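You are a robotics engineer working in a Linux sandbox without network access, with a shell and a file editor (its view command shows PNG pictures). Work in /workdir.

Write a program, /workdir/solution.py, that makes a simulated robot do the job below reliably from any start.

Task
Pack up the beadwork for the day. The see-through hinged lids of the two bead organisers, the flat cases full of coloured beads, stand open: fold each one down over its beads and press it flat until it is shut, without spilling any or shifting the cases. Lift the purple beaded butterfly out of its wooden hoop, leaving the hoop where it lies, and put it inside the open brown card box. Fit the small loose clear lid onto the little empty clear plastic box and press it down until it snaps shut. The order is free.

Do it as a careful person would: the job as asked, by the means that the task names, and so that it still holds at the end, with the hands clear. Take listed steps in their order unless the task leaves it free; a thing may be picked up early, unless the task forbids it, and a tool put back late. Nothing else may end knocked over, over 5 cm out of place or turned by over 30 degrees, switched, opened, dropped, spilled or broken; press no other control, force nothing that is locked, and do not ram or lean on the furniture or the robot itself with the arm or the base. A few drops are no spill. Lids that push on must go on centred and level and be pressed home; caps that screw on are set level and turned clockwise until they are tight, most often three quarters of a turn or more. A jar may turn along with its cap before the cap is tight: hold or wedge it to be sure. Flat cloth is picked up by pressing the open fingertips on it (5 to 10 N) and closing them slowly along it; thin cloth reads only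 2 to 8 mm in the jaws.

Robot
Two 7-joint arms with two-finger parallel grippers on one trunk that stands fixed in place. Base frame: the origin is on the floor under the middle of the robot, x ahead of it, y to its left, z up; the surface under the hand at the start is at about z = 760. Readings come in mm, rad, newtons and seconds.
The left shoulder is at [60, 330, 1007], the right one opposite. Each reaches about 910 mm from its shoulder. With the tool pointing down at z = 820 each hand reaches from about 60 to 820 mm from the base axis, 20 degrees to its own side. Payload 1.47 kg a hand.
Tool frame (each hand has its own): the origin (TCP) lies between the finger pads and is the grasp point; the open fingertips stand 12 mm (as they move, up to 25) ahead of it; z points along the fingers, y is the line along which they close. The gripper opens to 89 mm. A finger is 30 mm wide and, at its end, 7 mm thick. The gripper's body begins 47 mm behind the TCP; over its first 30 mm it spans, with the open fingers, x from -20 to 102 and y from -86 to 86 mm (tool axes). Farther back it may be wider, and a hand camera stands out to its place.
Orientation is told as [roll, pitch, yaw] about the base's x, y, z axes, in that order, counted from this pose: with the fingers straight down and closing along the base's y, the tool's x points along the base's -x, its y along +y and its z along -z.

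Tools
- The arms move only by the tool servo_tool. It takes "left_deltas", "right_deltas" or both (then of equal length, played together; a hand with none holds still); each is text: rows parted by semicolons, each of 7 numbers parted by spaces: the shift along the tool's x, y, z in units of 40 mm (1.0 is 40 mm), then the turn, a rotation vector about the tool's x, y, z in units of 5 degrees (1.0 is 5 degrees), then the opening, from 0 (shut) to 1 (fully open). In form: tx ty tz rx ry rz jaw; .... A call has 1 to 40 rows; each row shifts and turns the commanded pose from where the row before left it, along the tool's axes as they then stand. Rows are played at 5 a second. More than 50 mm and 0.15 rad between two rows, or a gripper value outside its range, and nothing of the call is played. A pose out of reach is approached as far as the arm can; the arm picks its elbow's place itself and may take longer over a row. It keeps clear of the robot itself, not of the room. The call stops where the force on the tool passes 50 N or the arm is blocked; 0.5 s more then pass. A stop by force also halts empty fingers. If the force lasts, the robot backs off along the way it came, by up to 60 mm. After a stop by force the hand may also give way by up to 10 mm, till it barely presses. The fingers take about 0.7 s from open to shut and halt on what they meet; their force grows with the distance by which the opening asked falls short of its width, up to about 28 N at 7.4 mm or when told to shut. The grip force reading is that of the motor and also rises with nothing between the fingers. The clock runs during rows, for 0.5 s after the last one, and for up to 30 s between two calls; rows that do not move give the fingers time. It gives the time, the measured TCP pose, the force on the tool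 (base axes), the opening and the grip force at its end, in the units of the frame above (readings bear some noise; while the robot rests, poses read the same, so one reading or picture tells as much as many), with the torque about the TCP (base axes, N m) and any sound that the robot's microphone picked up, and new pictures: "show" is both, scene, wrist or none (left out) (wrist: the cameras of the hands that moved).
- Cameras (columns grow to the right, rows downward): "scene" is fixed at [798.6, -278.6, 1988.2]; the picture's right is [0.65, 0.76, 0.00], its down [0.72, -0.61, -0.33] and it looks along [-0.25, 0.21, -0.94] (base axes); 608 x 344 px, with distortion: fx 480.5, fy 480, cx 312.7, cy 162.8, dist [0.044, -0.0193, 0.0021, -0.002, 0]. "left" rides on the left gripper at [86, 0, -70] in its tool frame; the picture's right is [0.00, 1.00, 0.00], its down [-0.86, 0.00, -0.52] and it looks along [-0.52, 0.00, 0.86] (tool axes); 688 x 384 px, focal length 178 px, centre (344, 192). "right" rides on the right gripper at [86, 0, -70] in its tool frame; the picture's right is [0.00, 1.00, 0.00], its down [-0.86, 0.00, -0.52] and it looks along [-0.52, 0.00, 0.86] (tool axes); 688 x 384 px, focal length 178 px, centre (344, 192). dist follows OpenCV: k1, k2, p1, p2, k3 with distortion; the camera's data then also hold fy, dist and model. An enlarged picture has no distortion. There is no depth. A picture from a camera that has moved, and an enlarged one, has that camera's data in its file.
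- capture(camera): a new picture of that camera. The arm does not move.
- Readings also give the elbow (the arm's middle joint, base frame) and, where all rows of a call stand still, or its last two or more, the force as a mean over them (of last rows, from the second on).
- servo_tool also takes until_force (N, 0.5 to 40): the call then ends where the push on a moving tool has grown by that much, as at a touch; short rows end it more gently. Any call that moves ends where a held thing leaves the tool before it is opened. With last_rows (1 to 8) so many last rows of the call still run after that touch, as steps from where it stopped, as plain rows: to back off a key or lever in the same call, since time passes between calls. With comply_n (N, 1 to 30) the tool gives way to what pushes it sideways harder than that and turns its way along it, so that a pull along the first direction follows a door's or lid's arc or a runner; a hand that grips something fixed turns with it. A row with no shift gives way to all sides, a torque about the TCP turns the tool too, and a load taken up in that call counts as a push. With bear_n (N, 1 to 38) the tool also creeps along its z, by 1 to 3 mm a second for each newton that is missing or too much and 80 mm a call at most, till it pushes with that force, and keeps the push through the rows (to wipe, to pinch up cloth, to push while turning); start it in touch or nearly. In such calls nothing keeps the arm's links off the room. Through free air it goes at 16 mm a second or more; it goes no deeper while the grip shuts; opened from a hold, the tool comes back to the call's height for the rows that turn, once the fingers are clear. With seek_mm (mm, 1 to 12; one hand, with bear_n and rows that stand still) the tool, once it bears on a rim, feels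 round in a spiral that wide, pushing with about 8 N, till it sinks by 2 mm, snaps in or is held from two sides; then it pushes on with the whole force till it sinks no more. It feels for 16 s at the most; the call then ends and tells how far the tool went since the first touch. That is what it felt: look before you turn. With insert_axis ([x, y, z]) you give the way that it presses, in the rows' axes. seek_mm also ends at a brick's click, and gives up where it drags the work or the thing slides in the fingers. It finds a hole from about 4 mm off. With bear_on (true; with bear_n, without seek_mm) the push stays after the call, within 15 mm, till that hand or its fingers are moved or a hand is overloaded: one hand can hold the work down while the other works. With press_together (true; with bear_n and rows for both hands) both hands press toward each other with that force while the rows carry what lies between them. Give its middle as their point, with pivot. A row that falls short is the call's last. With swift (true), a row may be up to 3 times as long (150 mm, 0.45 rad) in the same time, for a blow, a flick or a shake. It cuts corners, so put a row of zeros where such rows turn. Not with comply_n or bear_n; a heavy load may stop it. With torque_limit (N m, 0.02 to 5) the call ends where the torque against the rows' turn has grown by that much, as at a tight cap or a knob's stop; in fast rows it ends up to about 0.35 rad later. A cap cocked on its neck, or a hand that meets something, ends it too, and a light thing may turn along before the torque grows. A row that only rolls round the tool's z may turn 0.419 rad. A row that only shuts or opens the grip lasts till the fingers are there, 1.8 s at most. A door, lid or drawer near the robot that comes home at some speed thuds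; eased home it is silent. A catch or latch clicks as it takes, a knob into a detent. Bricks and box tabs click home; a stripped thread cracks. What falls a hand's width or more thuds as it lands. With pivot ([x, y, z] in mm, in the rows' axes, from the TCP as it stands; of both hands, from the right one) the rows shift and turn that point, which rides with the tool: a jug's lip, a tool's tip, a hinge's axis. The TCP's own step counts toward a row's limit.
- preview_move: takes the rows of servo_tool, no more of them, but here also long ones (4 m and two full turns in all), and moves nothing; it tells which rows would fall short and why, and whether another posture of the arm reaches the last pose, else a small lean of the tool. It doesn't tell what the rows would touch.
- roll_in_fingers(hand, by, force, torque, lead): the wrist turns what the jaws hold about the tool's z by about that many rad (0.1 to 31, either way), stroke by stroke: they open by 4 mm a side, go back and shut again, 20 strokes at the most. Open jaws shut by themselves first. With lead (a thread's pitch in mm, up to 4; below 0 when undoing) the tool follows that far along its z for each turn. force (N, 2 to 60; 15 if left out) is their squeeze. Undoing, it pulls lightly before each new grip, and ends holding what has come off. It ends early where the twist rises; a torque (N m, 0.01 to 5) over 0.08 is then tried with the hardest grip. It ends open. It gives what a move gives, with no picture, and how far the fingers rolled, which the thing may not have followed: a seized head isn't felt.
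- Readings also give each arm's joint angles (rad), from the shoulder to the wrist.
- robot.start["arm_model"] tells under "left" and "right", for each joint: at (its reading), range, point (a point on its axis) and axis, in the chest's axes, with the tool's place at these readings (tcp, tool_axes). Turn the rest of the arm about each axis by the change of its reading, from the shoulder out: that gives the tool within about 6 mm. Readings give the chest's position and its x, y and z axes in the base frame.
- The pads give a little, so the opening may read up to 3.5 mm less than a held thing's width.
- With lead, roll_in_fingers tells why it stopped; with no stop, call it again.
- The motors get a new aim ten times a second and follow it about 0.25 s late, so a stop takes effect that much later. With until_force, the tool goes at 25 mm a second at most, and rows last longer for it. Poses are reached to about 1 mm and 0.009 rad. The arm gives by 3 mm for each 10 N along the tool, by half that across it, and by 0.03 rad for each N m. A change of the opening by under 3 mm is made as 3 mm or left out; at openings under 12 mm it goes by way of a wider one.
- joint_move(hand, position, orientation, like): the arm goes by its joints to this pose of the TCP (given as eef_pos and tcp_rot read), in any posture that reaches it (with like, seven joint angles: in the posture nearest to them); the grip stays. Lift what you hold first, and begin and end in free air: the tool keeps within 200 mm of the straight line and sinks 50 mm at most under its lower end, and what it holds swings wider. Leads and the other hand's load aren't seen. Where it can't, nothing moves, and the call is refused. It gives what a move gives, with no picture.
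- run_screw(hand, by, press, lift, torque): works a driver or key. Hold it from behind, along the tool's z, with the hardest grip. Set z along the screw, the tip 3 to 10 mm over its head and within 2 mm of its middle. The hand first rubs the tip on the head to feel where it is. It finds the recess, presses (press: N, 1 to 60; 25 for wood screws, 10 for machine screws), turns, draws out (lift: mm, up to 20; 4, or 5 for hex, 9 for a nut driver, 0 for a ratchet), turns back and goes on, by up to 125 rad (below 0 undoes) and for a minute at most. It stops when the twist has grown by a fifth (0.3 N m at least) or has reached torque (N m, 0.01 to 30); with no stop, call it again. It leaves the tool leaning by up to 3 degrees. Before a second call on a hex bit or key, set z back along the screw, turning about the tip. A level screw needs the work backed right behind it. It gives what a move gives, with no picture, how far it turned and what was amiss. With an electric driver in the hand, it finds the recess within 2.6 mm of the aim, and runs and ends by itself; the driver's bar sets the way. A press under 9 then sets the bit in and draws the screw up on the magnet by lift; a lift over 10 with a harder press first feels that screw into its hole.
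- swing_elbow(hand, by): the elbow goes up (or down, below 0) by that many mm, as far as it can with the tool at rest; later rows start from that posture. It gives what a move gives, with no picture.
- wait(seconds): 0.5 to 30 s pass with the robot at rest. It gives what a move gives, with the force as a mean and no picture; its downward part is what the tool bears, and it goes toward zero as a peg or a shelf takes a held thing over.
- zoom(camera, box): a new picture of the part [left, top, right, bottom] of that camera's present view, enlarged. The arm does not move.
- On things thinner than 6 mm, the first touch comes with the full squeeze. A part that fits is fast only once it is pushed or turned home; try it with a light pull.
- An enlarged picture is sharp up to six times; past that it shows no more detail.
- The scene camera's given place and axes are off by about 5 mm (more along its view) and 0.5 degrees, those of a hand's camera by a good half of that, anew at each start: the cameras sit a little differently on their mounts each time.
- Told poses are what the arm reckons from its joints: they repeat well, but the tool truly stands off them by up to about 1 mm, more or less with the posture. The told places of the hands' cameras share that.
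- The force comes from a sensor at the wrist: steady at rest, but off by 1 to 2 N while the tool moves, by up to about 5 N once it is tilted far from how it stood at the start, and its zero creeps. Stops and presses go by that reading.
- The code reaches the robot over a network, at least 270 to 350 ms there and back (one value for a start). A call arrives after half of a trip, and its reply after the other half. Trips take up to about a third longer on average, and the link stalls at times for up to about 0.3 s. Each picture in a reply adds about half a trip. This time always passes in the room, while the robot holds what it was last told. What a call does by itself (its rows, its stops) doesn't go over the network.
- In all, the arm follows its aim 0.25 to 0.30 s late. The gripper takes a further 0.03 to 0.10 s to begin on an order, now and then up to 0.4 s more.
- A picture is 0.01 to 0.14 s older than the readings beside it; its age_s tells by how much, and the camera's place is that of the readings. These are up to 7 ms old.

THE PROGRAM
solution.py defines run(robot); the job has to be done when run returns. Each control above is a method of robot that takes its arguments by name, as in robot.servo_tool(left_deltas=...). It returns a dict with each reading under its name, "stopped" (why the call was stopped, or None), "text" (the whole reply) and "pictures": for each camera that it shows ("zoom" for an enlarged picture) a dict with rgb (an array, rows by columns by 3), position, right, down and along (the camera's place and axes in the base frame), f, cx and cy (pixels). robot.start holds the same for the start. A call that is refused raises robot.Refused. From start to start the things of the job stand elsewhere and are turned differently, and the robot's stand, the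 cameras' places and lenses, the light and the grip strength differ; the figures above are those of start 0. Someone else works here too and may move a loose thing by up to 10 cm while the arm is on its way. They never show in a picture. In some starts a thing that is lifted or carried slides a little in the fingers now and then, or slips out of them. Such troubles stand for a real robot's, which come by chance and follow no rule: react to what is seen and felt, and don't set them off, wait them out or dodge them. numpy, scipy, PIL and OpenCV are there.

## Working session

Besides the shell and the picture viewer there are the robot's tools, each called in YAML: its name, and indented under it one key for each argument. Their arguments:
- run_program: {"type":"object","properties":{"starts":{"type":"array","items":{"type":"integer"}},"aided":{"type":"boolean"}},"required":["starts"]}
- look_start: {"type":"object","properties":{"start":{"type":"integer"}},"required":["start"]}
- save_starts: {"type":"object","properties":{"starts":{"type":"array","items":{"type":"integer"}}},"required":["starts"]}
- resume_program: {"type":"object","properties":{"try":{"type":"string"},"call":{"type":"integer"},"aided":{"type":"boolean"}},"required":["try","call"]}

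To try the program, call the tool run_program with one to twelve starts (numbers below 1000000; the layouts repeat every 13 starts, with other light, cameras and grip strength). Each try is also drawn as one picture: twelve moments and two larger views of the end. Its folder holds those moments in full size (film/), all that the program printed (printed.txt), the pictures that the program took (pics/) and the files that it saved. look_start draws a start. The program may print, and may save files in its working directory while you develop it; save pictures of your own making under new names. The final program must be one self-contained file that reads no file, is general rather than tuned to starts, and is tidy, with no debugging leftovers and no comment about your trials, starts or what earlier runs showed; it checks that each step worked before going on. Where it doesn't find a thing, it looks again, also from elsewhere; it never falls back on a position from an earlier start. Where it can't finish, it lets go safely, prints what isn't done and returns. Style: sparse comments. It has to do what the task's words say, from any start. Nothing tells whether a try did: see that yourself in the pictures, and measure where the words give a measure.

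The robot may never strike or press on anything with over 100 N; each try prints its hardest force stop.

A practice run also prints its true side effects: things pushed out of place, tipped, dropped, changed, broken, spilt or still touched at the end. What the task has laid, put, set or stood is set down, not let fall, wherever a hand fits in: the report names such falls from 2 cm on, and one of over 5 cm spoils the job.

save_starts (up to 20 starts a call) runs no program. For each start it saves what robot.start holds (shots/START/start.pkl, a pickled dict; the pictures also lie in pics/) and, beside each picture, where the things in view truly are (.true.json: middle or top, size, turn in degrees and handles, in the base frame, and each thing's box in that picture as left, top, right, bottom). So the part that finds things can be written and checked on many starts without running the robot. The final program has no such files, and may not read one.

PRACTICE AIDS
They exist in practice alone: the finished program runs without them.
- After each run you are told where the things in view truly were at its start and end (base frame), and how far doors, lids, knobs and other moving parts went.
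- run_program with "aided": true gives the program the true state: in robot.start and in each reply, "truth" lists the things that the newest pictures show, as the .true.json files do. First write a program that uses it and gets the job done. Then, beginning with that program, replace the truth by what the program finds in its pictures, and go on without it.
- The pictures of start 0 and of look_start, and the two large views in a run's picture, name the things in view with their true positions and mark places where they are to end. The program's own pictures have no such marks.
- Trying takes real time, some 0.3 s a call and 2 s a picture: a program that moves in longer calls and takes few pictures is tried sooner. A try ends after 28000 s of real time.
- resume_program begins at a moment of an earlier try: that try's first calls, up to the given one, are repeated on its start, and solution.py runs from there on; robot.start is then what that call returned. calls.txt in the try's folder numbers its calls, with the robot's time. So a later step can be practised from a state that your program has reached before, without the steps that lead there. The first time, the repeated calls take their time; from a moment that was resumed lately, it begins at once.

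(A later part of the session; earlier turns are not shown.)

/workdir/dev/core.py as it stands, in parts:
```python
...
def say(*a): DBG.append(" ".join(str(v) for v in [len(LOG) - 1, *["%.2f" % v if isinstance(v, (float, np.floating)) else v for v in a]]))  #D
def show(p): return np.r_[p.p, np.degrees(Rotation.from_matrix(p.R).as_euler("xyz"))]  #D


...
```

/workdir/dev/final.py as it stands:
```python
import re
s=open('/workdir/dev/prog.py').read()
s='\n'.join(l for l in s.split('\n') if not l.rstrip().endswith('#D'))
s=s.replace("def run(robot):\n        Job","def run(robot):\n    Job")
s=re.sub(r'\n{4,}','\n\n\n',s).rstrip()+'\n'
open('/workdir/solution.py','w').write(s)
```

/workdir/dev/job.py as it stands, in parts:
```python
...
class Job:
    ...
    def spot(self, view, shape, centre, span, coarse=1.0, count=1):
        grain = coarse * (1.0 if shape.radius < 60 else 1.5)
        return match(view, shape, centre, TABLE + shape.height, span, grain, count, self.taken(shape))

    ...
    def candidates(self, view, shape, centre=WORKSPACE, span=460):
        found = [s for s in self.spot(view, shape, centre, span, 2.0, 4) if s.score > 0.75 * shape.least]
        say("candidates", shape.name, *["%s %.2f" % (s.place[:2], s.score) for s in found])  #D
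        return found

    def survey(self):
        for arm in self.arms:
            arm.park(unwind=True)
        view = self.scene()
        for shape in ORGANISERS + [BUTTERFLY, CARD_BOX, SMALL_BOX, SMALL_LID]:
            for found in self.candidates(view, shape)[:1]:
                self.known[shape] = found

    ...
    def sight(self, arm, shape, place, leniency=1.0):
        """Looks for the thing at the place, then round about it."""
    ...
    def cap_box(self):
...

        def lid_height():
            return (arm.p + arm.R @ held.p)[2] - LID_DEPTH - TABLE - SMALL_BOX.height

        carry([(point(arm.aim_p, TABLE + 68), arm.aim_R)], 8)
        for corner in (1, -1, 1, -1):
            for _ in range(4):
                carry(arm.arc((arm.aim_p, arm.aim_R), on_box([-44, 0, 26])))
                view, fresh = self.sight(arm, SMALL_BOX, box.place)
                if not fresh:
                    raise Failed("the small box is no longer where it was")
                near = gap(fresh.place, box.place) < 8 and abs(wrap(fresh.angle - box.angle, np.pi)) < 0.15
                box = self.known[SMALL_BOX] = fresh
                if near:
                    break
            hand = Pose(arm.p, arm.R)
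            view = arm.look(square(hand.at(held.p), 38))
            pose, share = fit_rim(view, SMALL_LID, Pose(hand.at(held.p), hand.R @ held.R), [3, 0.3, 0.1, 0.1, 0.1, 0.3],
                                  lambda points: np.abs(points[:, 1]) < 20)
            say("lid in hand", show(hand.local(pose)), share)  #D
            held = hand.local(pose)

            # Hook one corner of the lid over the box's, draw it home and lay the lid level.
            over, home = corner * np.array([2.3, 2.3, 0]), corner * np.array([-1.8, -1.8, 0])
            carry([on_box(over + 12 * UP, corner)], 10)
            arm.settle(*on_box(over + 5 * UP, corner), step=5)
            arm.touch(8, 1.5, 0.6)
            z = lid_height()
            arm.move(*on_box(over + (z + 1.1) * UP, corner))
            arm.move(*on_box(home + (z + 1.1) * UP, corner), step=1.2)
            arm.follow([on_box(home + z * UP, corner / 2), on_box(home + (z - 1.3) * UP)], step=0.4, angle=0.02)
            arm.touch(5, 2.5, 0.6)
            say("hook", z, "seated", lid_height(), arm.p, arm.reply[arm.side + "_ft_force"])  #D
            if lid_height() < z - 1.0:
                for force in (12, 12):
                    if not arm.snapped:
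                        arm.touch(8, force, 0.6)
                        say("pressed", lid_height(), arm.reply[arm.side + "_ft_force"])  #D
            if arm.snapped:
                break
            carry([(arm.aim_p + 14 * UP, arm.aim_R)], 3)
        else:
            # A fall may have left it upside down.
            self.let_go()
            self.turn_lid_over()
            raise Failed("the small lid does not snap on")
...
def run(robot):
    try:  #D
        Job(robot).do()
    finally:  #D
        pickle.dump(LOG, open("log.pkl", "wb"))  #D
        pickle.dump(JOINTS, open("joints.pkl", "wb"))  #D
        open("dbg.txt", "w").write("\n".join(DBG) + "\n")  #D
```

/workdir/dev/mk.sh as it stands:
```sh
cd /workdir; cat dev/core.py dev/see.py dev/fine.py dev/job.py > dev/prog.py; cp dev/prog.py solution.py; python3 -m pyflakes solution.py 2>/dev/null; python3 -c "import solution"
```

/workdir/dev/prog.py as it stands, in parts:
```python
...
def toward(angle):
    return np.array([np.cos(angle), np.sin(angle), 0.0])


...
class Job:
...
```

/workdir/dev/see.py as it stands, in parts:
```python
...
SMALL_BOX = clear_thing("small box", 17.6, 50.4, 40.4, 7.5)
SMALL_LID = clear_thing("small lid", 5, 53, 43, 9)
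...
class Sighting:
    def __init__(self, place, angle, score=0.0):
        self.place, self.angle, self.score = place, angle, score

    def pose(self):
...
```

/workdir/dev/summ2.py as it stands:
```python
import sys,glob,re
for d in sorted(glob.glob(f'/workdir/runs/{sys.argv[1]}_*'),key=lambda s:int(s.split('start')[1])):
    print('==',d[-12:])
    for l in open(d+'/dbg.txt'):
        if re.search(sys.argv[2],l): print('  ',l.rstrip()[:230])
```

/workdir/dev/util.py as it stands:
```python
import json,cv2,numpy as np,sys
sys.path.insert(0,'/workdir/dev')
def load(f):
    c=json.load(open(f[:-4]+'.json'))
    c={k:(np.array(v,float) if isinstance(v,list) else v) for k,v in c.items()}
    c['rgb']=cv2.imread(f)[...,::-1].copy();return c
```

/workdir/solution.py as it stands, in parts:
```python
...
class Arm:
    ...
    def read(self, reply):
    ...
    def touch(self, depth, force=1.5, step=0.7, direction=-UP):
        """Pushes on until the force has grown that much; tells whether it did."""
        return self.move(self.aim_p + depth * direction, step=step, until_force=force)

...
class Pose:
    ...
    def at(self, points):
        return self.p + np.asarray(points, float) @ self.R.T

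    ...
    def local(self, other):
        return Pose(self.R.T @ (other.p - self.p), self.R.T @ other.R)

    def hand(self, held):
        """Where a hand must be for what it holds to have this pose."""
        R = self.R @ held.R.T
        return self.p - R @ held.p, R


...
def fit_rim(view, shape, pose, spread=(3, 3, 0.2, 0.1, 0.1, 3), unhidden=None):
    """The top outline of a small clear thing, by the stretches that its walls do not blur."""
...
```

```bash
cd /workdir && python3 - <<'EOF'
import re
p='dev/job.py'; s=open(p).read()
old=s[s.index("        found = [s for s in self.spot(view, shape, centre, span, 2.0, 4)"):s.index("    def survey(self):")]
new="        return [s for s in self.spot(view, shape, centre, span, 2.0, 4) if s.score > 0.75 * shape.least]\n\n"
s=s.replace(old,new)
s=s.replace("""                for force in (12, 12):
                    if not arm.snapped:
                        arm.touch(8, force, 0.6)
""","""                for _ in range(2):
                    if not arm.snapped:
                        arm.touch(8, 12, 0.6)
""")
s=s.replace("                view, fresh = self.sight(arm, SMALL_BOX, box.place)\n","                fresh = self.sight(arm, SMALL_BOX, box.place)[1]\n")
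s=s.replace("""            pose, share = fit_rim(view, SMALL_LID, Pose(hand.at(held.p), hand.R @ held.R), [3, 0.3, 0.1, 0.1, 0.1, 0.3],
                                  lambda points: np.abs(points[:, 1]) < 20)
            say("lid in hand", show(hand.local(pose)), share)  #D
            held = hand.local(pose)
""","""            pose = fit_rim(view, SMALL_LID, Pose(hand.at(held.p), hand.R @ held.R), [3, 0.3, 0.1, 0.1, 0.1, 0.3],
                           lambda points: np.abs(points[:, 1]) < 20)[0]
            say("lid in hand", show(hand.local(pose)))  #D
            held = hand.local(pose)
""")
open(p,'w').write(s)
p='dev/see.py'; s=open(p).read()
s=s.replace("        self.place, self.angle, self.score = place, angle, score\n","        self.place, self.angle, self.score, self.opacity = place, angle, score, 0.0\n")
open(p,'w').write(s)
EOF
sh dev/mk.sh && python3 - <<'EOF'
import ast,re,subprocess
subprocess.run(['python3','/workdir/dev/final.py'])
s=open('/workdir/solution.py').read()
t=ast.parse(s)
# unused locals and unused functions
names=[n.name for n in ast.walk(t) if isinstance(n,(ast.FunctionDef,ast.ClassDef))]
for n in set(names):
    if len(re.findall(r'\b'+n+r'\b',s))<2: print('unused def',n)
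for f in ast.walk(t):
    if isinstance(f,ast.FunctionDef):
        st={n.id for n in ast.walk(f) if isinstance(n,ast.Name) and isinstance(n.ctx,ast.Store)}|{a.arg for a in f.args.args}
        ld={n.id for n in ast.walk(f) if isinstance(n,ast.Name) and isinstance(n.ctx,ast.Load)}
        u=st-ld-{'_','self'}
        if u: print(f.name,u)
for n in t.body:
    if isinstance(n,ast.Assign):
        for x in n.targets:
            if isinstance(x,ast.Name) and len(re.findall(r'\b'+x.id+r'\b',s))<2: print('unused const',x.id)
print(len(s.split('\n')), s.count('"""')//2, len(re.findall(r'#',s)))
EOF
sh dev/mk.sh; grep -c '#D' solution.py
```

```text
1102 51 17
47
```

run_program:
  starts: [139,141,143,145,149]

```text
start 139: the program ran to its end; ended at 356 s after 189 calls; force stops 0; side effects: none; picture: runs/041_start139/film.png
truly, at the start (base frame, mm): cut bead organiser lid middle [659.0, -113.0, 831.0], turned to 91.0 degrees (shut 0.0, open 180.0); seed bead organiser lid middle [626.0, 189.0, 846.0], turned to 91.0 degrees (shut 0.0, open 180.0); beaded felt butterfly middle [778.0, 15.0, 777.0], turned -90.0 degrees; brown gift box top [306.0, 295.0, 761.0], turned 177.0 degrees; small findings box middle [234.0, -58.0, 769.0], turned 59.0 degrees; brown gift box middle [306.0, 295.0, 777.0], turned 177.0 degrees; small findings box lid middle [430.0, -160.0, 763.0], turned -90.0 degrees; seed bead organiser middle [679.0, 140.0, 775.0], turned 47.0 degrees; tailor's chalk middle [562.0, -294.0, 763.0], turned -55.0 degrees
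truly, at the end (base frame, mm): cut bead organiser lid middle [698.0, -73.0, 786.0], turned to -0.0 degrees (shut 0.0, open 180.0); seed bead organiser lid middle [679.0, 140.0, 786.0], turned to -0.0 degrees (shut 0.0, open 180.0); beaded felt butterfly middle [304.0, 305.0, 764.0], turned 132.0 degrees; brown gift box top [306.0, 297.0, 761.0], turned 177.0 degrees; small findings box middle [235.0, -60.0, 769.0], turned 58.0 degrees; spray bottle middle [385.0, -747.0, 870.0], turned 0.0 degrees; order card middle [245.0, -625.0, 760.0], turned -93.0 degrees; brown gift box lid middle [370.0, -630.0, 767.0], turned -90.0 degrees; rubber stamp middle [255.0, -740.0, 799.0], turned -10.0 degrees; lilac floss skein middle [306.0, 774.0, 768.0], turned -101.0 degrees; coral floss skein middle [495.0, 512.0, 767.0], turned -92.0 degrees; ink pad middle [249.0, -832.0, 766.0], turned -90.0 degrees; ink pad lid middle [323.0, -832.0, 762.0], turned to 180.0 degrees (shut 0.0, open 180.0); teal floss skein middle [519.0, 510.0, 767.0], turned -89.0 degrees
truly, parts that move: cut bead organiser lid turns from 0 (shut) to 180 (open) degrees: 91 at the start, -0 to 91 on the way, -0 at the end; seed bead organiser lid turns from 0 (shut) to 180 (open) degrees: 91 at the start, -0 to 91 on the way, -0 at the end; ink pad lid turns from 0 (shut) to 180 (open) degrees: 180 at the start, 180 to 180 on the way, 180 at the end; iron heat dial turns from 0 (shut) to 270 (open) degrees: 0 at the start, 0 to 0 on the way, 0 at the end; bead spinner power button slides from 0 (shut) to 2 (open) mm: -0 at the start, -0 to -0 on the way, -0 at the end; embroidery hoop thumbscrew turns from 0 (shut) to 1440 (open) degrees: -0 at the start, -0 to -0 on the way, 0 at the end
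Trying to snap the small lid on: the small lid slipped out.
All done.

start 141: the program ran to its end; ended at 357 s after 180 calls; force stops 0; side effects: none; picture: runs/041_start141/film.png
truly, at the start (base frame, mm): cut bead organiser lid middle [709.0, -163.0, 831.0], turned to 91.0 degrees (shut 0.0, open 180.0); seed bead organiser lid middle [676.0, 139.0, 846.0], turned to 91.0 degrees (shut 0.0, open 180.0); beaded felt butterfly middle [828.0, -35.0, 777.0], turned -90.0 degrees; brown gift box top [309.0, 129.0, 761.0], turned -158.0 degrees; small findings box middle [447.0, -126.0, 769.0], turned 90.0 degrees; brown gift box middle [309.0, 129.0, 777.0], turned -158.0 degrees; small findings box lid middle [480.0, -210.0, 763.0], turned -90.0 degrees; seed bead organiser middle [729.0, 90.0, 775.0], turned 47.0 degrees; black felt sheet middle [724.0, 2.0, 764.0], turned -90.0 degrees; grid mat middle [758.0, 0.0, 761.0], turned -90.0 degrees; coral floss skein middle [545.0, 462.0, 767.0], turned -92.0 degrees
truly, at the end (base frame, mm): cut bead organiser lid middle [747.0, -123.0, 786.0], turned to -0.0 degrees (shut 0.0, open 180.0); seed bead organiser lid middle [729.0, 90.0, 786.0], turned to -0.0 degrees (shut 0.0, open 180.0); beaded felt butterfly middle [322.0, 116.0, 764.0], turned -27.0 degrees; brown gift box top [310.0, 128.0, 761.0], turned -158.0 degrees; small findings box middle [448.0, -127.0, 769.0], turned 90.0 degrees; spray bottle trigger middle [398.0, -797.0, 935.0], turned to -0.0 degrees (shut 0.0, open 20.0); order card middle [295.0, -675.0, 760.0], turned -93.0 degrees; lilac floss skein middle [356.0, 724.0, 768.0], turned -101.0 degrees; rubber stamp middle [305.0, -790.0, 799.0], turned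 -10.0 degrees; brown gift box lid middle [420.0, -680.0, 767.0], turned -90.0 degrees; spray bottle middle [435.0, -797.0, 870.0], turned 0.0 degrees
truly, parts that move: cut bead organiser lid turns from 0 (shut) to 180 (open) degrees: 91 at the start, -0 to 91 on the way, -0 at the end; seed bead organiser lid turns from 0 (shut) to 180 (open) degrees: 91 at the start, -0 to 91 on the way, -0 at the end; spray bottle trigger turns from 0 (shut) to 20 (open) degrees: -0 at the start, -0 to -0 on the way, -0 at the end; iron heat dial turns from 0 (shut) to 270 (open) degrees: 0 at the start, 0 to 0 on the way, 0 at the end; embroidery hoop thumbscrew turns from 0 (shut) to 1440 (open) degrees: -0 at the start, -0 to -0 on the way, 0 at the end
All done.

start 143: the program ran to its end; ended at 328 s after 170 calls; force stops 0; side effects: none; picture: runs/041_start143/film.png
truly, at the start (base frame, mm): cut bead organiser lid middle [709.0, -113.0, 831.0], turned to 91.0 degrees (shut 0.0, open 180.0); seed bead organiser lid middle [676.0, 189.0, 846.0], turned to 91.0 degrees (shut 0.0, open 180.0); beaded felt butterfly middle [828.0, 15.0, 777.0], turned -90.0 degrees; brown gift box top [312.0, 259.0, 761.0], turned 69.0 degrees; small findings box middle [306.0, 87.0, 769.0], turned 149.0 degrees; brown gift box middle [312.0, 259.0, 777.0], turned 69.0 degrees; small findings box lid middle [480.0, -160.0, 763.0], turned -90.0 degrees
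truly, at the end (base frame, mm): cut bead organiser lid middle [747.0, -73.0, 786.0], turned to -0.0 degrees (shut 0.0, open 180.0); seed bead organiser lid middle [728.0, 140.0, 786.0], turned to -0.0 degrees (shut 0.0, open 180.0); beaded felt butterfly middle [317.0, 256.0, 764.0], turned 26.0 degrees; brown gift box top [310.0, 259.0, 761.0], turned 70.0 degrees; small findings box middle [308.0, 88.0, 769.0], turned 149.0 degrees; spray bottle trigger middle [398.0, -747.0, 935.0], turned to -0.0 degrees (shut 0.0, open 20.0); order card middle [295.0, -625.0, 760.0], turned -93.0 degrees; rubber stamp middle [305.0, -740.0, 799.0], turned -10.0 degrees; spray bottle middle [435.0, -747.0, 870.0], turned 0.0 degrees; brown gift box lid middle [420.0, -630.0, 767.0], turned -90.0 degrees; lilac floss skein middle [356.0, 774.0, 768.0], turned -101.0 degrees; ink pad middle [299.0, -832.0, 766.0], turned -90.0 degrees
truly, parts that move: cut bead organiser lid turns from 0 (shut) to 180 (open) degrees: 91 at the start, -0 to 91 on the way, -0 at the end; seed bead organiser lid turns from 0 (shut) to 180 (open) degrees: 91 at the start, -0 to 91 on the way, -0 at the end; spray bottle trigger turns from 0 (shut) to 20 (open) degrees: -0 at the start, -0 to -0 on the way, -0 at the end; iron heat dial turns from 0 (shut) to 270 (open) degrees: 0 at the start, 0 to 0 on the way, 0 at the end; embroidery hoop thumbscrew turns from 0 (shut) to 1440 (open) degrees: -0 at the start, -0 to -0 on the way, 0 at the end; light box power button slides from 0 (shut) to 2 (open) mm: -0 at the start, -0 to -0 on the way, -0 at the end
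All done.

start 145: the program ran to its end; ended at 335 s after 165 calls; force stops 0; side effects: none; picture: runs/041_start145/film.png
truly, at the start (base frame, mm): cut bead organiser lid middle [659.0, -63.0, 831.0], turned to 91.0 degrees (shut 0.0, open 180.0); seed bead organiser lid middle [626.0, 239.0, 846.0], turned to 91.0 degrees (shut 0.0, open 180.0); beaded felt butterfly middle [778.0, 65.0, 777.0], turned -90.0 degrees; brown gift box top [377.0, 292.0, 761.0], turned -80.0 degrees; small findings box middle [336.0, -181.0, 769.0], turned -19.0 degrees; small findings box lid middle [430.0, -110.0, 763.0], turned -90.0 degrees; tailor's chalk middle [562.0, -244.0, 763.0], turned -55.0 degrees; brown gift box middle [377.0, 292.0, 777.0], turned -80.0 degrees; cut bead organiser middle [698.0, -22.0, 775.0], turned 137.0 degrees
truly, at the end (base frame, mm): cut bead organiser lid middle [697.0, -23.0, 786.0], turned to -0.0 degrees (shut 0.0, open 180.0); seed bead organiser lid middle [679.0, 190.0, 786.0], turned to -0.0 degrees (shut 0.0, open 180.0); beaded felt butterfly middle [381.0, 292.0, 764.0], turned 2.0 degrees; brown gift box top [379.0, 291.0, 761.0], turned -80.0 degrees; small findings box middle [333.0, -182.0, 769.0], turned -19.0 degrees; spray bottle trigger middle [348.0, -697.0, 935.0], turned to -0.0 degrees (shut 0.0, open 20.0); spray bottle middle [385.0, -697.0, 870.0], turned 0.0 degrees; rubber stamp middle [255.0, -690.0, 799.0], turned -10.0 degrees; order card middle [245.0, -575.0, 760.0], turned -93.0 degrees; brown gift box lid middle [370.0, -580.0, 767.0], turned -90.0 degrees; ink pad middle [249.0, -782.0, 766.0], turned -90.0 degrees; ink pad lid middle [323.0, -782.0, 762.0], turned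 to 180.0 degrees (shut 0.0, open 180.0); coral floss skein middle [495.0, 562.0, 767.0], turned -92.0 degrees; lilac floss skein middle [306.0, 824.0, 768.0], turned -101.0 degrees; teal floss skein middle [519.0, 560.0, 767.0], turned -89.0 degrees
truly, parts that move: cut bead organiser lid turns from 0 (shut) to 180 (open) degrees: 91 at the start, -0 to 91 on the way, -0 at the end; seed bead organiser lid turns from 0 (shut) to 180 (open) degrees: 91 at the start, -0 to 91 on the way, -0 at the end; spray bottle trigger turns from 0 (shut) to 20 (open) degrees: -0 at the start, -0 to -0 on the way, -0 at the end; ink pad lid turns from 0 (shut) to 180 (open) degrees: 180 at the start, 180 to 180 on the way, 180 at the end; iron heat dial turns from 0 (shut) to 270 (open) degrees: 0 at the start, 0 to 0 on the way, 0 at the end; hand vacuum power button slides from 0 (shut) to 2 (open) mm: -0 at the start, -0 to -0 on the way, -0 at the end; embroidery hoop thumbscrew turns from 0 (shut) to 1440 (open) degrees: -0 at the start, -0 to -0 on the way, 0 at the end; light box power button slides from 0 (shut) to 2 (open) mm: -0 at the start, -0 to -0 on the way, -0 at the end
All done.

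start 149: the program ran to its end; ended at 389 s after 204 calls; force stops 0; side effects: none; picture: runs/041_start149/film.png
truly, at the start (base frame, mm): cut bead organiser lid middle [659.0, -113.0, 831.0], turned to 91.0 degrees (shut 0.0, open 180.0); seed bead organiser lid middle [626.0, 189.0, 846.0], turned to 91.0 degrees (shut 0.0, open 180.0); beaded felt butterfly middle [778.0, 15.0, 777.0], turned -90.0 degrees; brown gift box top [344.0, 301.0, 761.0], turned 30.0 degrees; small findings box middle [343.0, 26.0, 769.0], turned 66.0 degrees; small findings box lid middle [430.0, -160.0, 763.0], turned -90.0 degrees; tailor's chalk middle [562.0, -294.0, 763.0], turned -55.0 degrees; brown gift box middle [344.0, 301.0, 777.0], turned 30.0 degrees; cut bead organiser middle [698.0, -72.0, 775.0], turned 137.0 degrees
truly, at the end (base frame, mm): cut bead organiser lid middle [697.0, -73.0, 786.0], turned to -0.0 degrees (shut 0.0, open 180.0); seed bead organiser lid middle [679.0, 140.0, 786.0], turned to -0.0 degrees (shut 0.0, open 180.0); beaded felt butterfly middle [359.0, 290.0, 764.0], turned -18.0 degrees; brown gift box top [344.0, 301.0, 761.0], turned 30.0 degrees; small findings box middle [344.0, 25.0, 769.0], turned 66.0 degrees; spray bottle middle [385.0, -747.0, 870.0], turned 0.0 degrees; order card middle [245.0, -625.0, 760.0], turned -93.0 degrees; brown gift box lid middle [370.0, -630.0, 767.0], turned -90.0 degrees; rubber stamp middle [255.0, -740.0, 799.0], turned -10.0 degrees; lilac floss skein middle [306.0, 774.0, 768.0], turned -101.0 degrees; coral floss skein middle [495.0, 512.0, 767.0], turned -92.0 degrees; ink pad middle [249.0, -832.0, 766.0], turned -90.0 degrees; teal floss skein middle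 [519.0, 510.0, 767.0], turned -89.0 degrees; ink pad lid middle [323.0, -832.0, 762.0], turned to 180.0 degrees (shut 0.0, open 180.0)
truly, parts that move: cut bead organiser lid turns from 0 (shut) to 180 (open) degrees: 91 at the start, -0 to 91 on the way, -0 at the end; seed bead organiser lid turns from 0 (shut) to 180 (open) degrees: 91 at the start, -0 to 91 on the way, -0 at the end; ink pad lid turns from 0 (shut) to 180 (open) degrees: 180 at the start, 180 to 180 on the way, 180 at the end; iron heat dial turns from 0 (shut) to 270 (open) degrees: 0 at the start, 0 to 0 on the way, 0 at the end; bead spinner power button slides from 0 (shut) to 2 (open) mm: -0 at the start, -0 to -0 on the way, -0 at the end; embroidery hoop thumbscrew turns from 0 (shut) to 1440 (open) degrees: -0 at the start, -0 to -0 on the way, 0 at the end; light box power button slides from 0 (shut) to 2 (open) mm: -0 at the start, -0 to -0 on the way, -0 at the end
Trying to put the butterfly in the card box: the fingers missed the butterfly.
All done.
```

```bash
cd /workdir && python3 dev/summ2.py 041 'hook|pressed [-0-9]|heard|FAILED|gripped|set down|STOP|swing' | cut -c1-170; ls runs/041_start139 runs/041_start139/film
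```

```text
== 041_start139
   -1 swing left [ 410.7  213.5 1120.4] [ 1.5 -0.6 -0.8  1.9 -0.4  1.7 -2.4] [ 260.  580. 1120.]
   -1 swing right [ 365.  -142.1 1135.2] [ 1.  -0.4 -0.3  1.9 -0.1  1.6 -2.5] [ 260. -580. 1120.]
   3 heard thud
   7 heard thud
   8 swing right [ 245.7  -49.9 1038.2] [ 0.1 -0.7  0.7  2.3  0.4  1.4 -0.4] [ 441.2 -156.1 1040. ]
   10 gripped 43.10 26.80 [ 429.4 -160.5  784.2]
   10 STOP right stopped in row 10 (right hand): the held thing left the tool; the commanded pose is now the measured one [ 299.2 -101.1  827.9] []
   10 FAILED the small lid slipped out
   15 gripped 43.10 27.50 [ 332.2 -109.   783.8]
   17 hook -0.29 seated -3.10 [234.9 -59.7 798.9] [-0.2, -0.3, 1.0]
   17 heard snap
   17 pressed -4.30 [-0.3, 0.1, 1.4]
   23 gripped 10.90 12.30
   24 set down [299.5 300.1 766. ] True
   24 swing left [ 287.1  295.3 1039.6] [-1.9  1.   2.4  2.4 -0.4  1.8 -2. ] [ 309.1  294.4 1040. ]
== 041_start141
   -1 swing left [ 443.9  131.  1119.6] [ 1.  -0.2 -0.4  1.8 -0.1  1.5 -2.6] [ 260.  580. 1120.]
   -1 swing right [ 336.3 -199.6 1119.9] [ 1.1 -0.6 -0.4  2.1 -0.2  1.6 -2.4] [ 260. -580. 1120.]
   10 gripped 43.30 26.60 [ 479.  -209.2  783.8]
   12 hook -0.59 seated -2.80 [ 448.5 -126.1  799.2] [0.5, 0.0, 0.9]
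   12 heard snap
   12 pressed -4.11 [0.3, 0.3, 0.7]
   19 gripped 11.30 11.20
   20 set down [317.5 125.7 766.4] True
   23 swing left [ 298.2  219.4 1119.4] [ 1.5 -1.  -0.5  2.2 -0.5  1.8  0.4] [ 260.  580. 1120.]
== 041_start143
   -1 swing left [ 394.5  241.7 1120.1] [ 1.5 -0.7 -0.8  2.  -0.5  1.7 -2.4] [ 260.  580. 1120.]
   -1 swing right [ 366.3 -139.  1132.8] [ 1.  -0.4 -0.3  1.9 -0.1  1.6 -2.4] [ 260. -580. 1120.]
   3 heard thud
   10 gripped 43.20 26.90 [ 480.5 -159.5  784.2]
   12 hook -0.17 seated -2.21 [307.8  88.9 799.8] [0.4, 0.2, 1.0]
   12 heard snap
   12 pressed -3.51 [0.8, 0.3, 1.3]
   13 swing right [ 308.6   89.7 1119.1] [-0.1  0.1  1.3  1.5 -0.1  1.6 -1.5] [ 260. -580. 1120.]
   18 gripped 10.30 11.40
   19 set down [318.6 260.  765.8] True
   22 swing left [ 319.8  319.  1119.9] [ 1.1 -1.  -0.5  2.2 -0.4  1.8  0.4] [ 260.  580. 1120.]
== 041_start145
   -1 swing left [ 361.8  150.1 1120. ] [ 1.1 -0.5 -0.4  2.  -0.2  1.6 -2.4] [ 260.  580. 1120.]
   -1 swing right [ 428.2 -174.9 1119.8] [ 1.5 -0.4 -0.8  1.9 -0.3  1.6 -2.5] [ 260. -580. 1120.]
   10 gripped 43.20 26.30 [ 429.9 -110.2  784.3]
   12 hook -0.25 seated -2.61 [ 334.  -182.7  799.4] [0.6, 0.2, 1.3]
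   12 heard snap
   12 pressed -3.61 [0.9, 0.2, 1.3]
   18 gripped 10.80 12.60
   19 set down [371.2 300.8 765.7] True
== 041_start149
   -1 swing left [ 361.9  148.7 1120.2] [ 1.1 -0.5 -0.4  2.  -0.2  1.6 -2.4] [ 260.  580. 1120.]
   -1 swing right [ 419.2 -196.2 1119.9] [ 1.4 -0.5 -0.8  1.9 -0.3  1.6 -2.5] [ 260. -580. 1120.]
   3 heard thud
   13 gripped 43.20 27.40 [ 430.7 -159.8  784.4]
   15 hook 0.27 seated -2.21 [343.9  24.3 799.8] [0.2, -0.3, 0.7]
   15 heard snap
   15 pressed -3.61 [0.2, 0.2, 1.6]
   21 gripped 10.80 15.40
   21 STOP left stopped in row 9 (left hand): the held thing left the tool; the commanded pose is now the measured one [800.1  11.7 821.4] []
   21 FAILED the fingers missed the butterfly
   26 gripped 10.10 11.70
   27 set down [354.1 298.7 767.4] True
runs/041_start139:
calls.txt
dbg.txt
film
film.png
joints.pkl
log.pkl
pics
printed.txt
solution.py

runs/041_start139/film:
00_0s.png
01_13s.png
02_39s.png
03_60s.png
04_86s.png
05_107s.png
06_141s.png
07_167s.png
08_214s.png
09_255s.png
10_317s.png
11_356s.png
```

View /workdir/runs/041_start139/film.png

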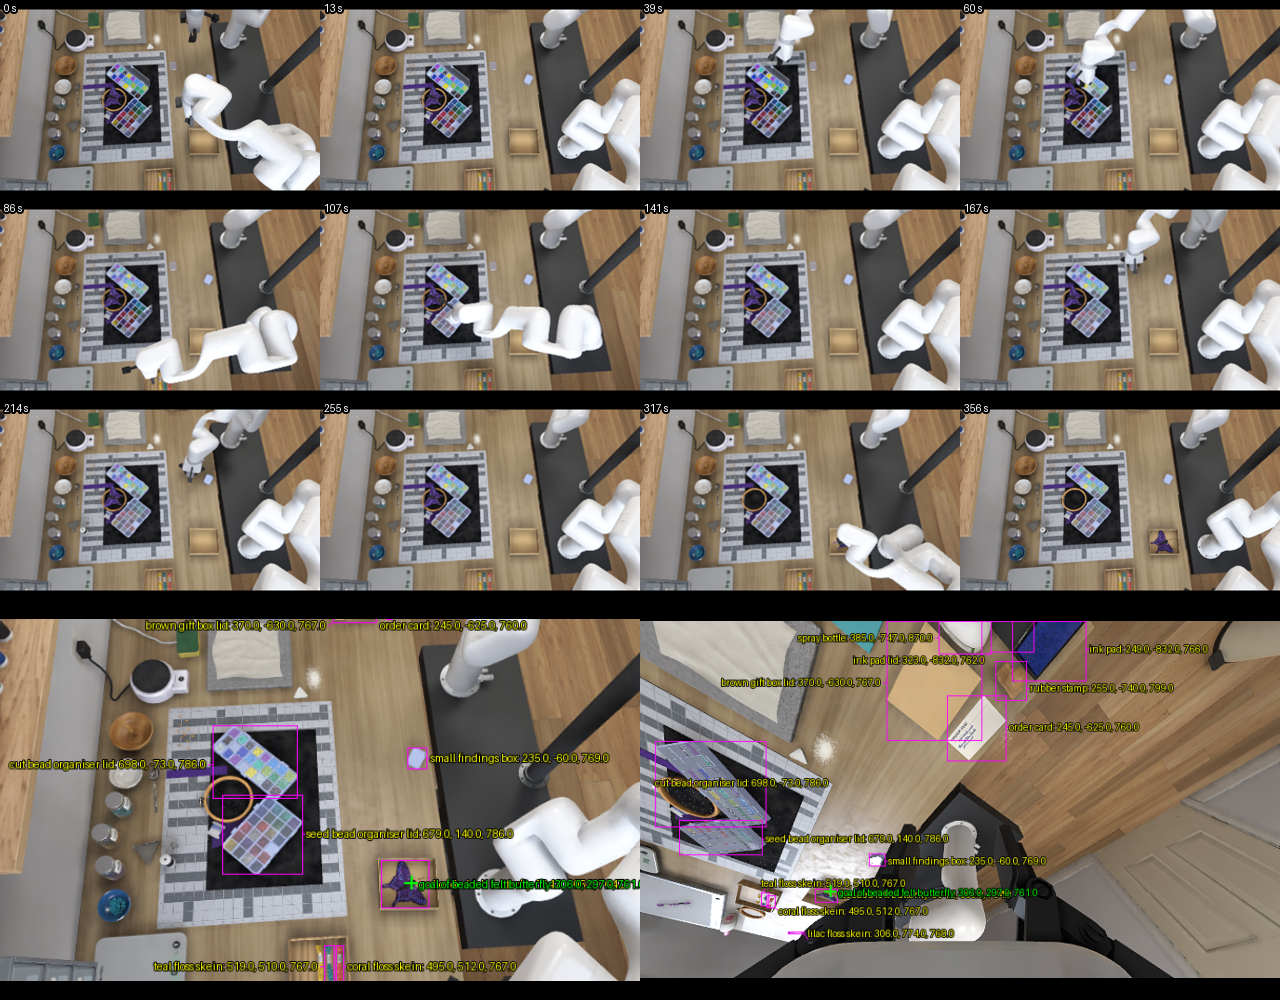

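```bash
cd /workdir && cat dev/dv.py | head -40; python3 - <<'EOF'
import pickle,sys,re
import numpy as np, cv2
ims=[]
for s in (139,141,143,145,149):
    d='/workdir/runs/041_start%d/'%s
    L=pickle.load(open(d+'log.pkl','rb'))
    k=[int(l.split()[0]) for l in open(d+'dbg.txt') if 'heard snap' in l][-1]
    im=L[k+1]['rgb']; ims.append(cv2.resize(im,(516,288)))
ims.append(np.zeros_like(ims[0]))
out=np.vstack([np.hstack(ims[:3]),np.hstack(ims[3:])])
cv2.imwrite('/workdir/dev/t.png',out[...,::-1])
EOF
```

```text
import sys,pickle,json,glob,cv2,numpy as np
sys.path.insert(0,'/workdir/dev')
from prog import *
np.set_printoptions(precision=2,suppress=True,linewidth=200)
def V(d):
    v=View.__new__(View);v.__dict__.update(d);return v
def logs():
    return {int(f.split('start')[1].split('/')[0]):pickle.load(open(f,'rb')) for f in sorted(glob.glob('/workdir/runs/019_*/log.pkl'))}
def tile(ims,cols,sc=1,out='/workdir/dev/t.png',names=None):
    ims=[np.nan_to_num(i) for i in ims];ims=[np.clip(i if i.ndim==3 else np.dstack([i]*3),0,255).astype(np.uint8) for i in ims]
    H=max(i.shape[0] for i in ims);W=max(i.shape[1] for i in ims);rows=(len(ims)+cols-1)//cols
    M=np.zeros((rows*H,cols*W,3),np.uint8)
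    for k,i in enumerate(ims):
        i=np.ascontiguousarray(i)
        if names: cv2.putText(i,str(names[k]),(3,14),0,.5,(255,255,0),1)
        M[k//cols*H:k//cols*H+i.shape[0],k%cols*W:k%cols*W+i.shape[1]]=i
    cv2.imwrite(out,cv2.resize(M[...,::-1],None,fx=sc,fy=sc,interpolation=cv2.INTER_AREA if sc<1 else cv2.INTER_CUBIC))
def shot(i,cam='scene'):
    s=pickle.load(open(f'/workdir/shots/{i}/start.pkl','rb'));return View(s['pictures'][cam])
def shot_truth(i):
    T={}
    for c in ['scene','left','right']:
        for t in json.load(open(f'/workdir/shots/{i}/pics/000_{c}.true.json'))['things']: T[t['name']+('_top' if 'top' in t else '')]=t
    return T
def rect(v,C,a,hu,hv,res,z,slope=0,grid=10,gam=1):
    us=np.arange(hu,-hu,-res);vs=np.arange(hv,-hv,-res);U,W=np.meshgrid(us,vs,indexing='ij')
    P=point(C,z)+U[...,None]*(toward(a)+slope*UP)+W[...,None]*toward(a+np.pi/2)
    w=np.nan_to_num(v.sample(P));w=np.ascontiguousarray((255*(w/255)**gam).astype(np.uint8))
    if grid:
        for k in range(-200,200,grid):
            y=int(round((hu-k)/res));x=int(round((hv-k)/res))
            o=w.copy();cv2.line(o,(0,y),(3000,y),(0,255,0),1);cv2.line(o,(x,0),(x,3000),(0,255,0),1);w=cv2.addWeighted(w,.6,o,.4,0)
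            cv2.putText(w,str(k),(2,y-2),0,.4,(255,255,0),1);cv2.putText(w,str(k),(x+2,12),0,.4,(255,255,0),1)
    return w
LAY={0:(50,-50,306,87,149,312,259,69),1:(0,-50,335,-69,-35,302,291,-11),2:(0,0,336,-181,-19,377,292,-80),3:(50,-100,288,-244,39,408,25,169),4:(0,-50,329,-144,-176,272,135,109),5:(0,-50,378,173,138,288,-65,66),6:(0,-50,343,26,66,344,301,30),7:(0,0,345,-226,-172,315,328,-166),8:(0,0,246,-23,45,363,282,-126),9:(0,-50,234,-58,59,306,295,177),10:(0,-100,212,-161,104,322,100,-176),11:(50,-100,447,-126,90,309,129,-158),12:(0,-50,377,-219,34,285,175,-151)}
def true(s):
    dx,dy,a,b,c,d,e,f=LAY[s%13]
    return {'long organiser':(698+dx,-22+dy,137),'wide organiser':(677+dx,192+dy,47),'butterfly':(785.5+dx,67+dy,-20),'card box':(d,e,f),'small box':(a,b,c),'small lid':(430+dx,-110+dy,-90)}
SHAPES=ORGANISERS+[BUTTERFLY,CARD_BOX,SMALL_BOX,SMALL_LID]
def report(v,s,sh,centre,span,grain,count=3):
```

View /workdir/dev/t.png

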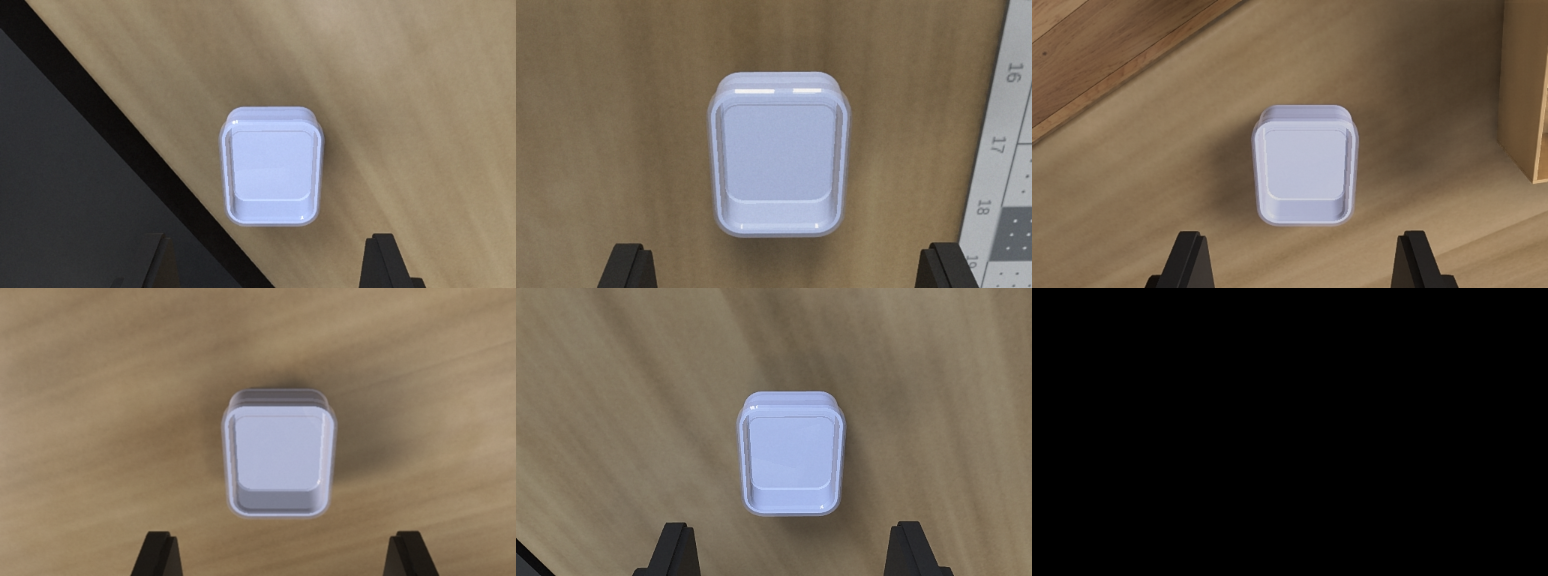

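```bash
cd /workdir && cat > dev/inj_m.py <<'EOF'


_find, _survey = Job.find, Job.survey
_rng = np.random.default_rng()
_done = set()


def _shift(s, why):
    d = _rng.uniform(55, 100) * toward(_rng.uniform(0, 2 * np.pi))
    s.place = s.place + d
    s.angle += _rng.uniform(-0.3, 0.3)
    say("INJ shift", why, d)


def survey(self):
    _survey(self)
    for sh, s in self.known.items():
        _shift(s, "survey " + sh.name)


def find(self, shape, arm=None):
    out = _find(self, shape, arm)
    if shape not in _done:
        _done.add(shape)
        _shift(out[2], "find " + shape.name)
    return out


Job.find, Job.survey = find, survey
EOF
cat dev/prog.py dev/inj_m.py > solution.py && python3 -c "import solution"
```

```text
(no output)
```

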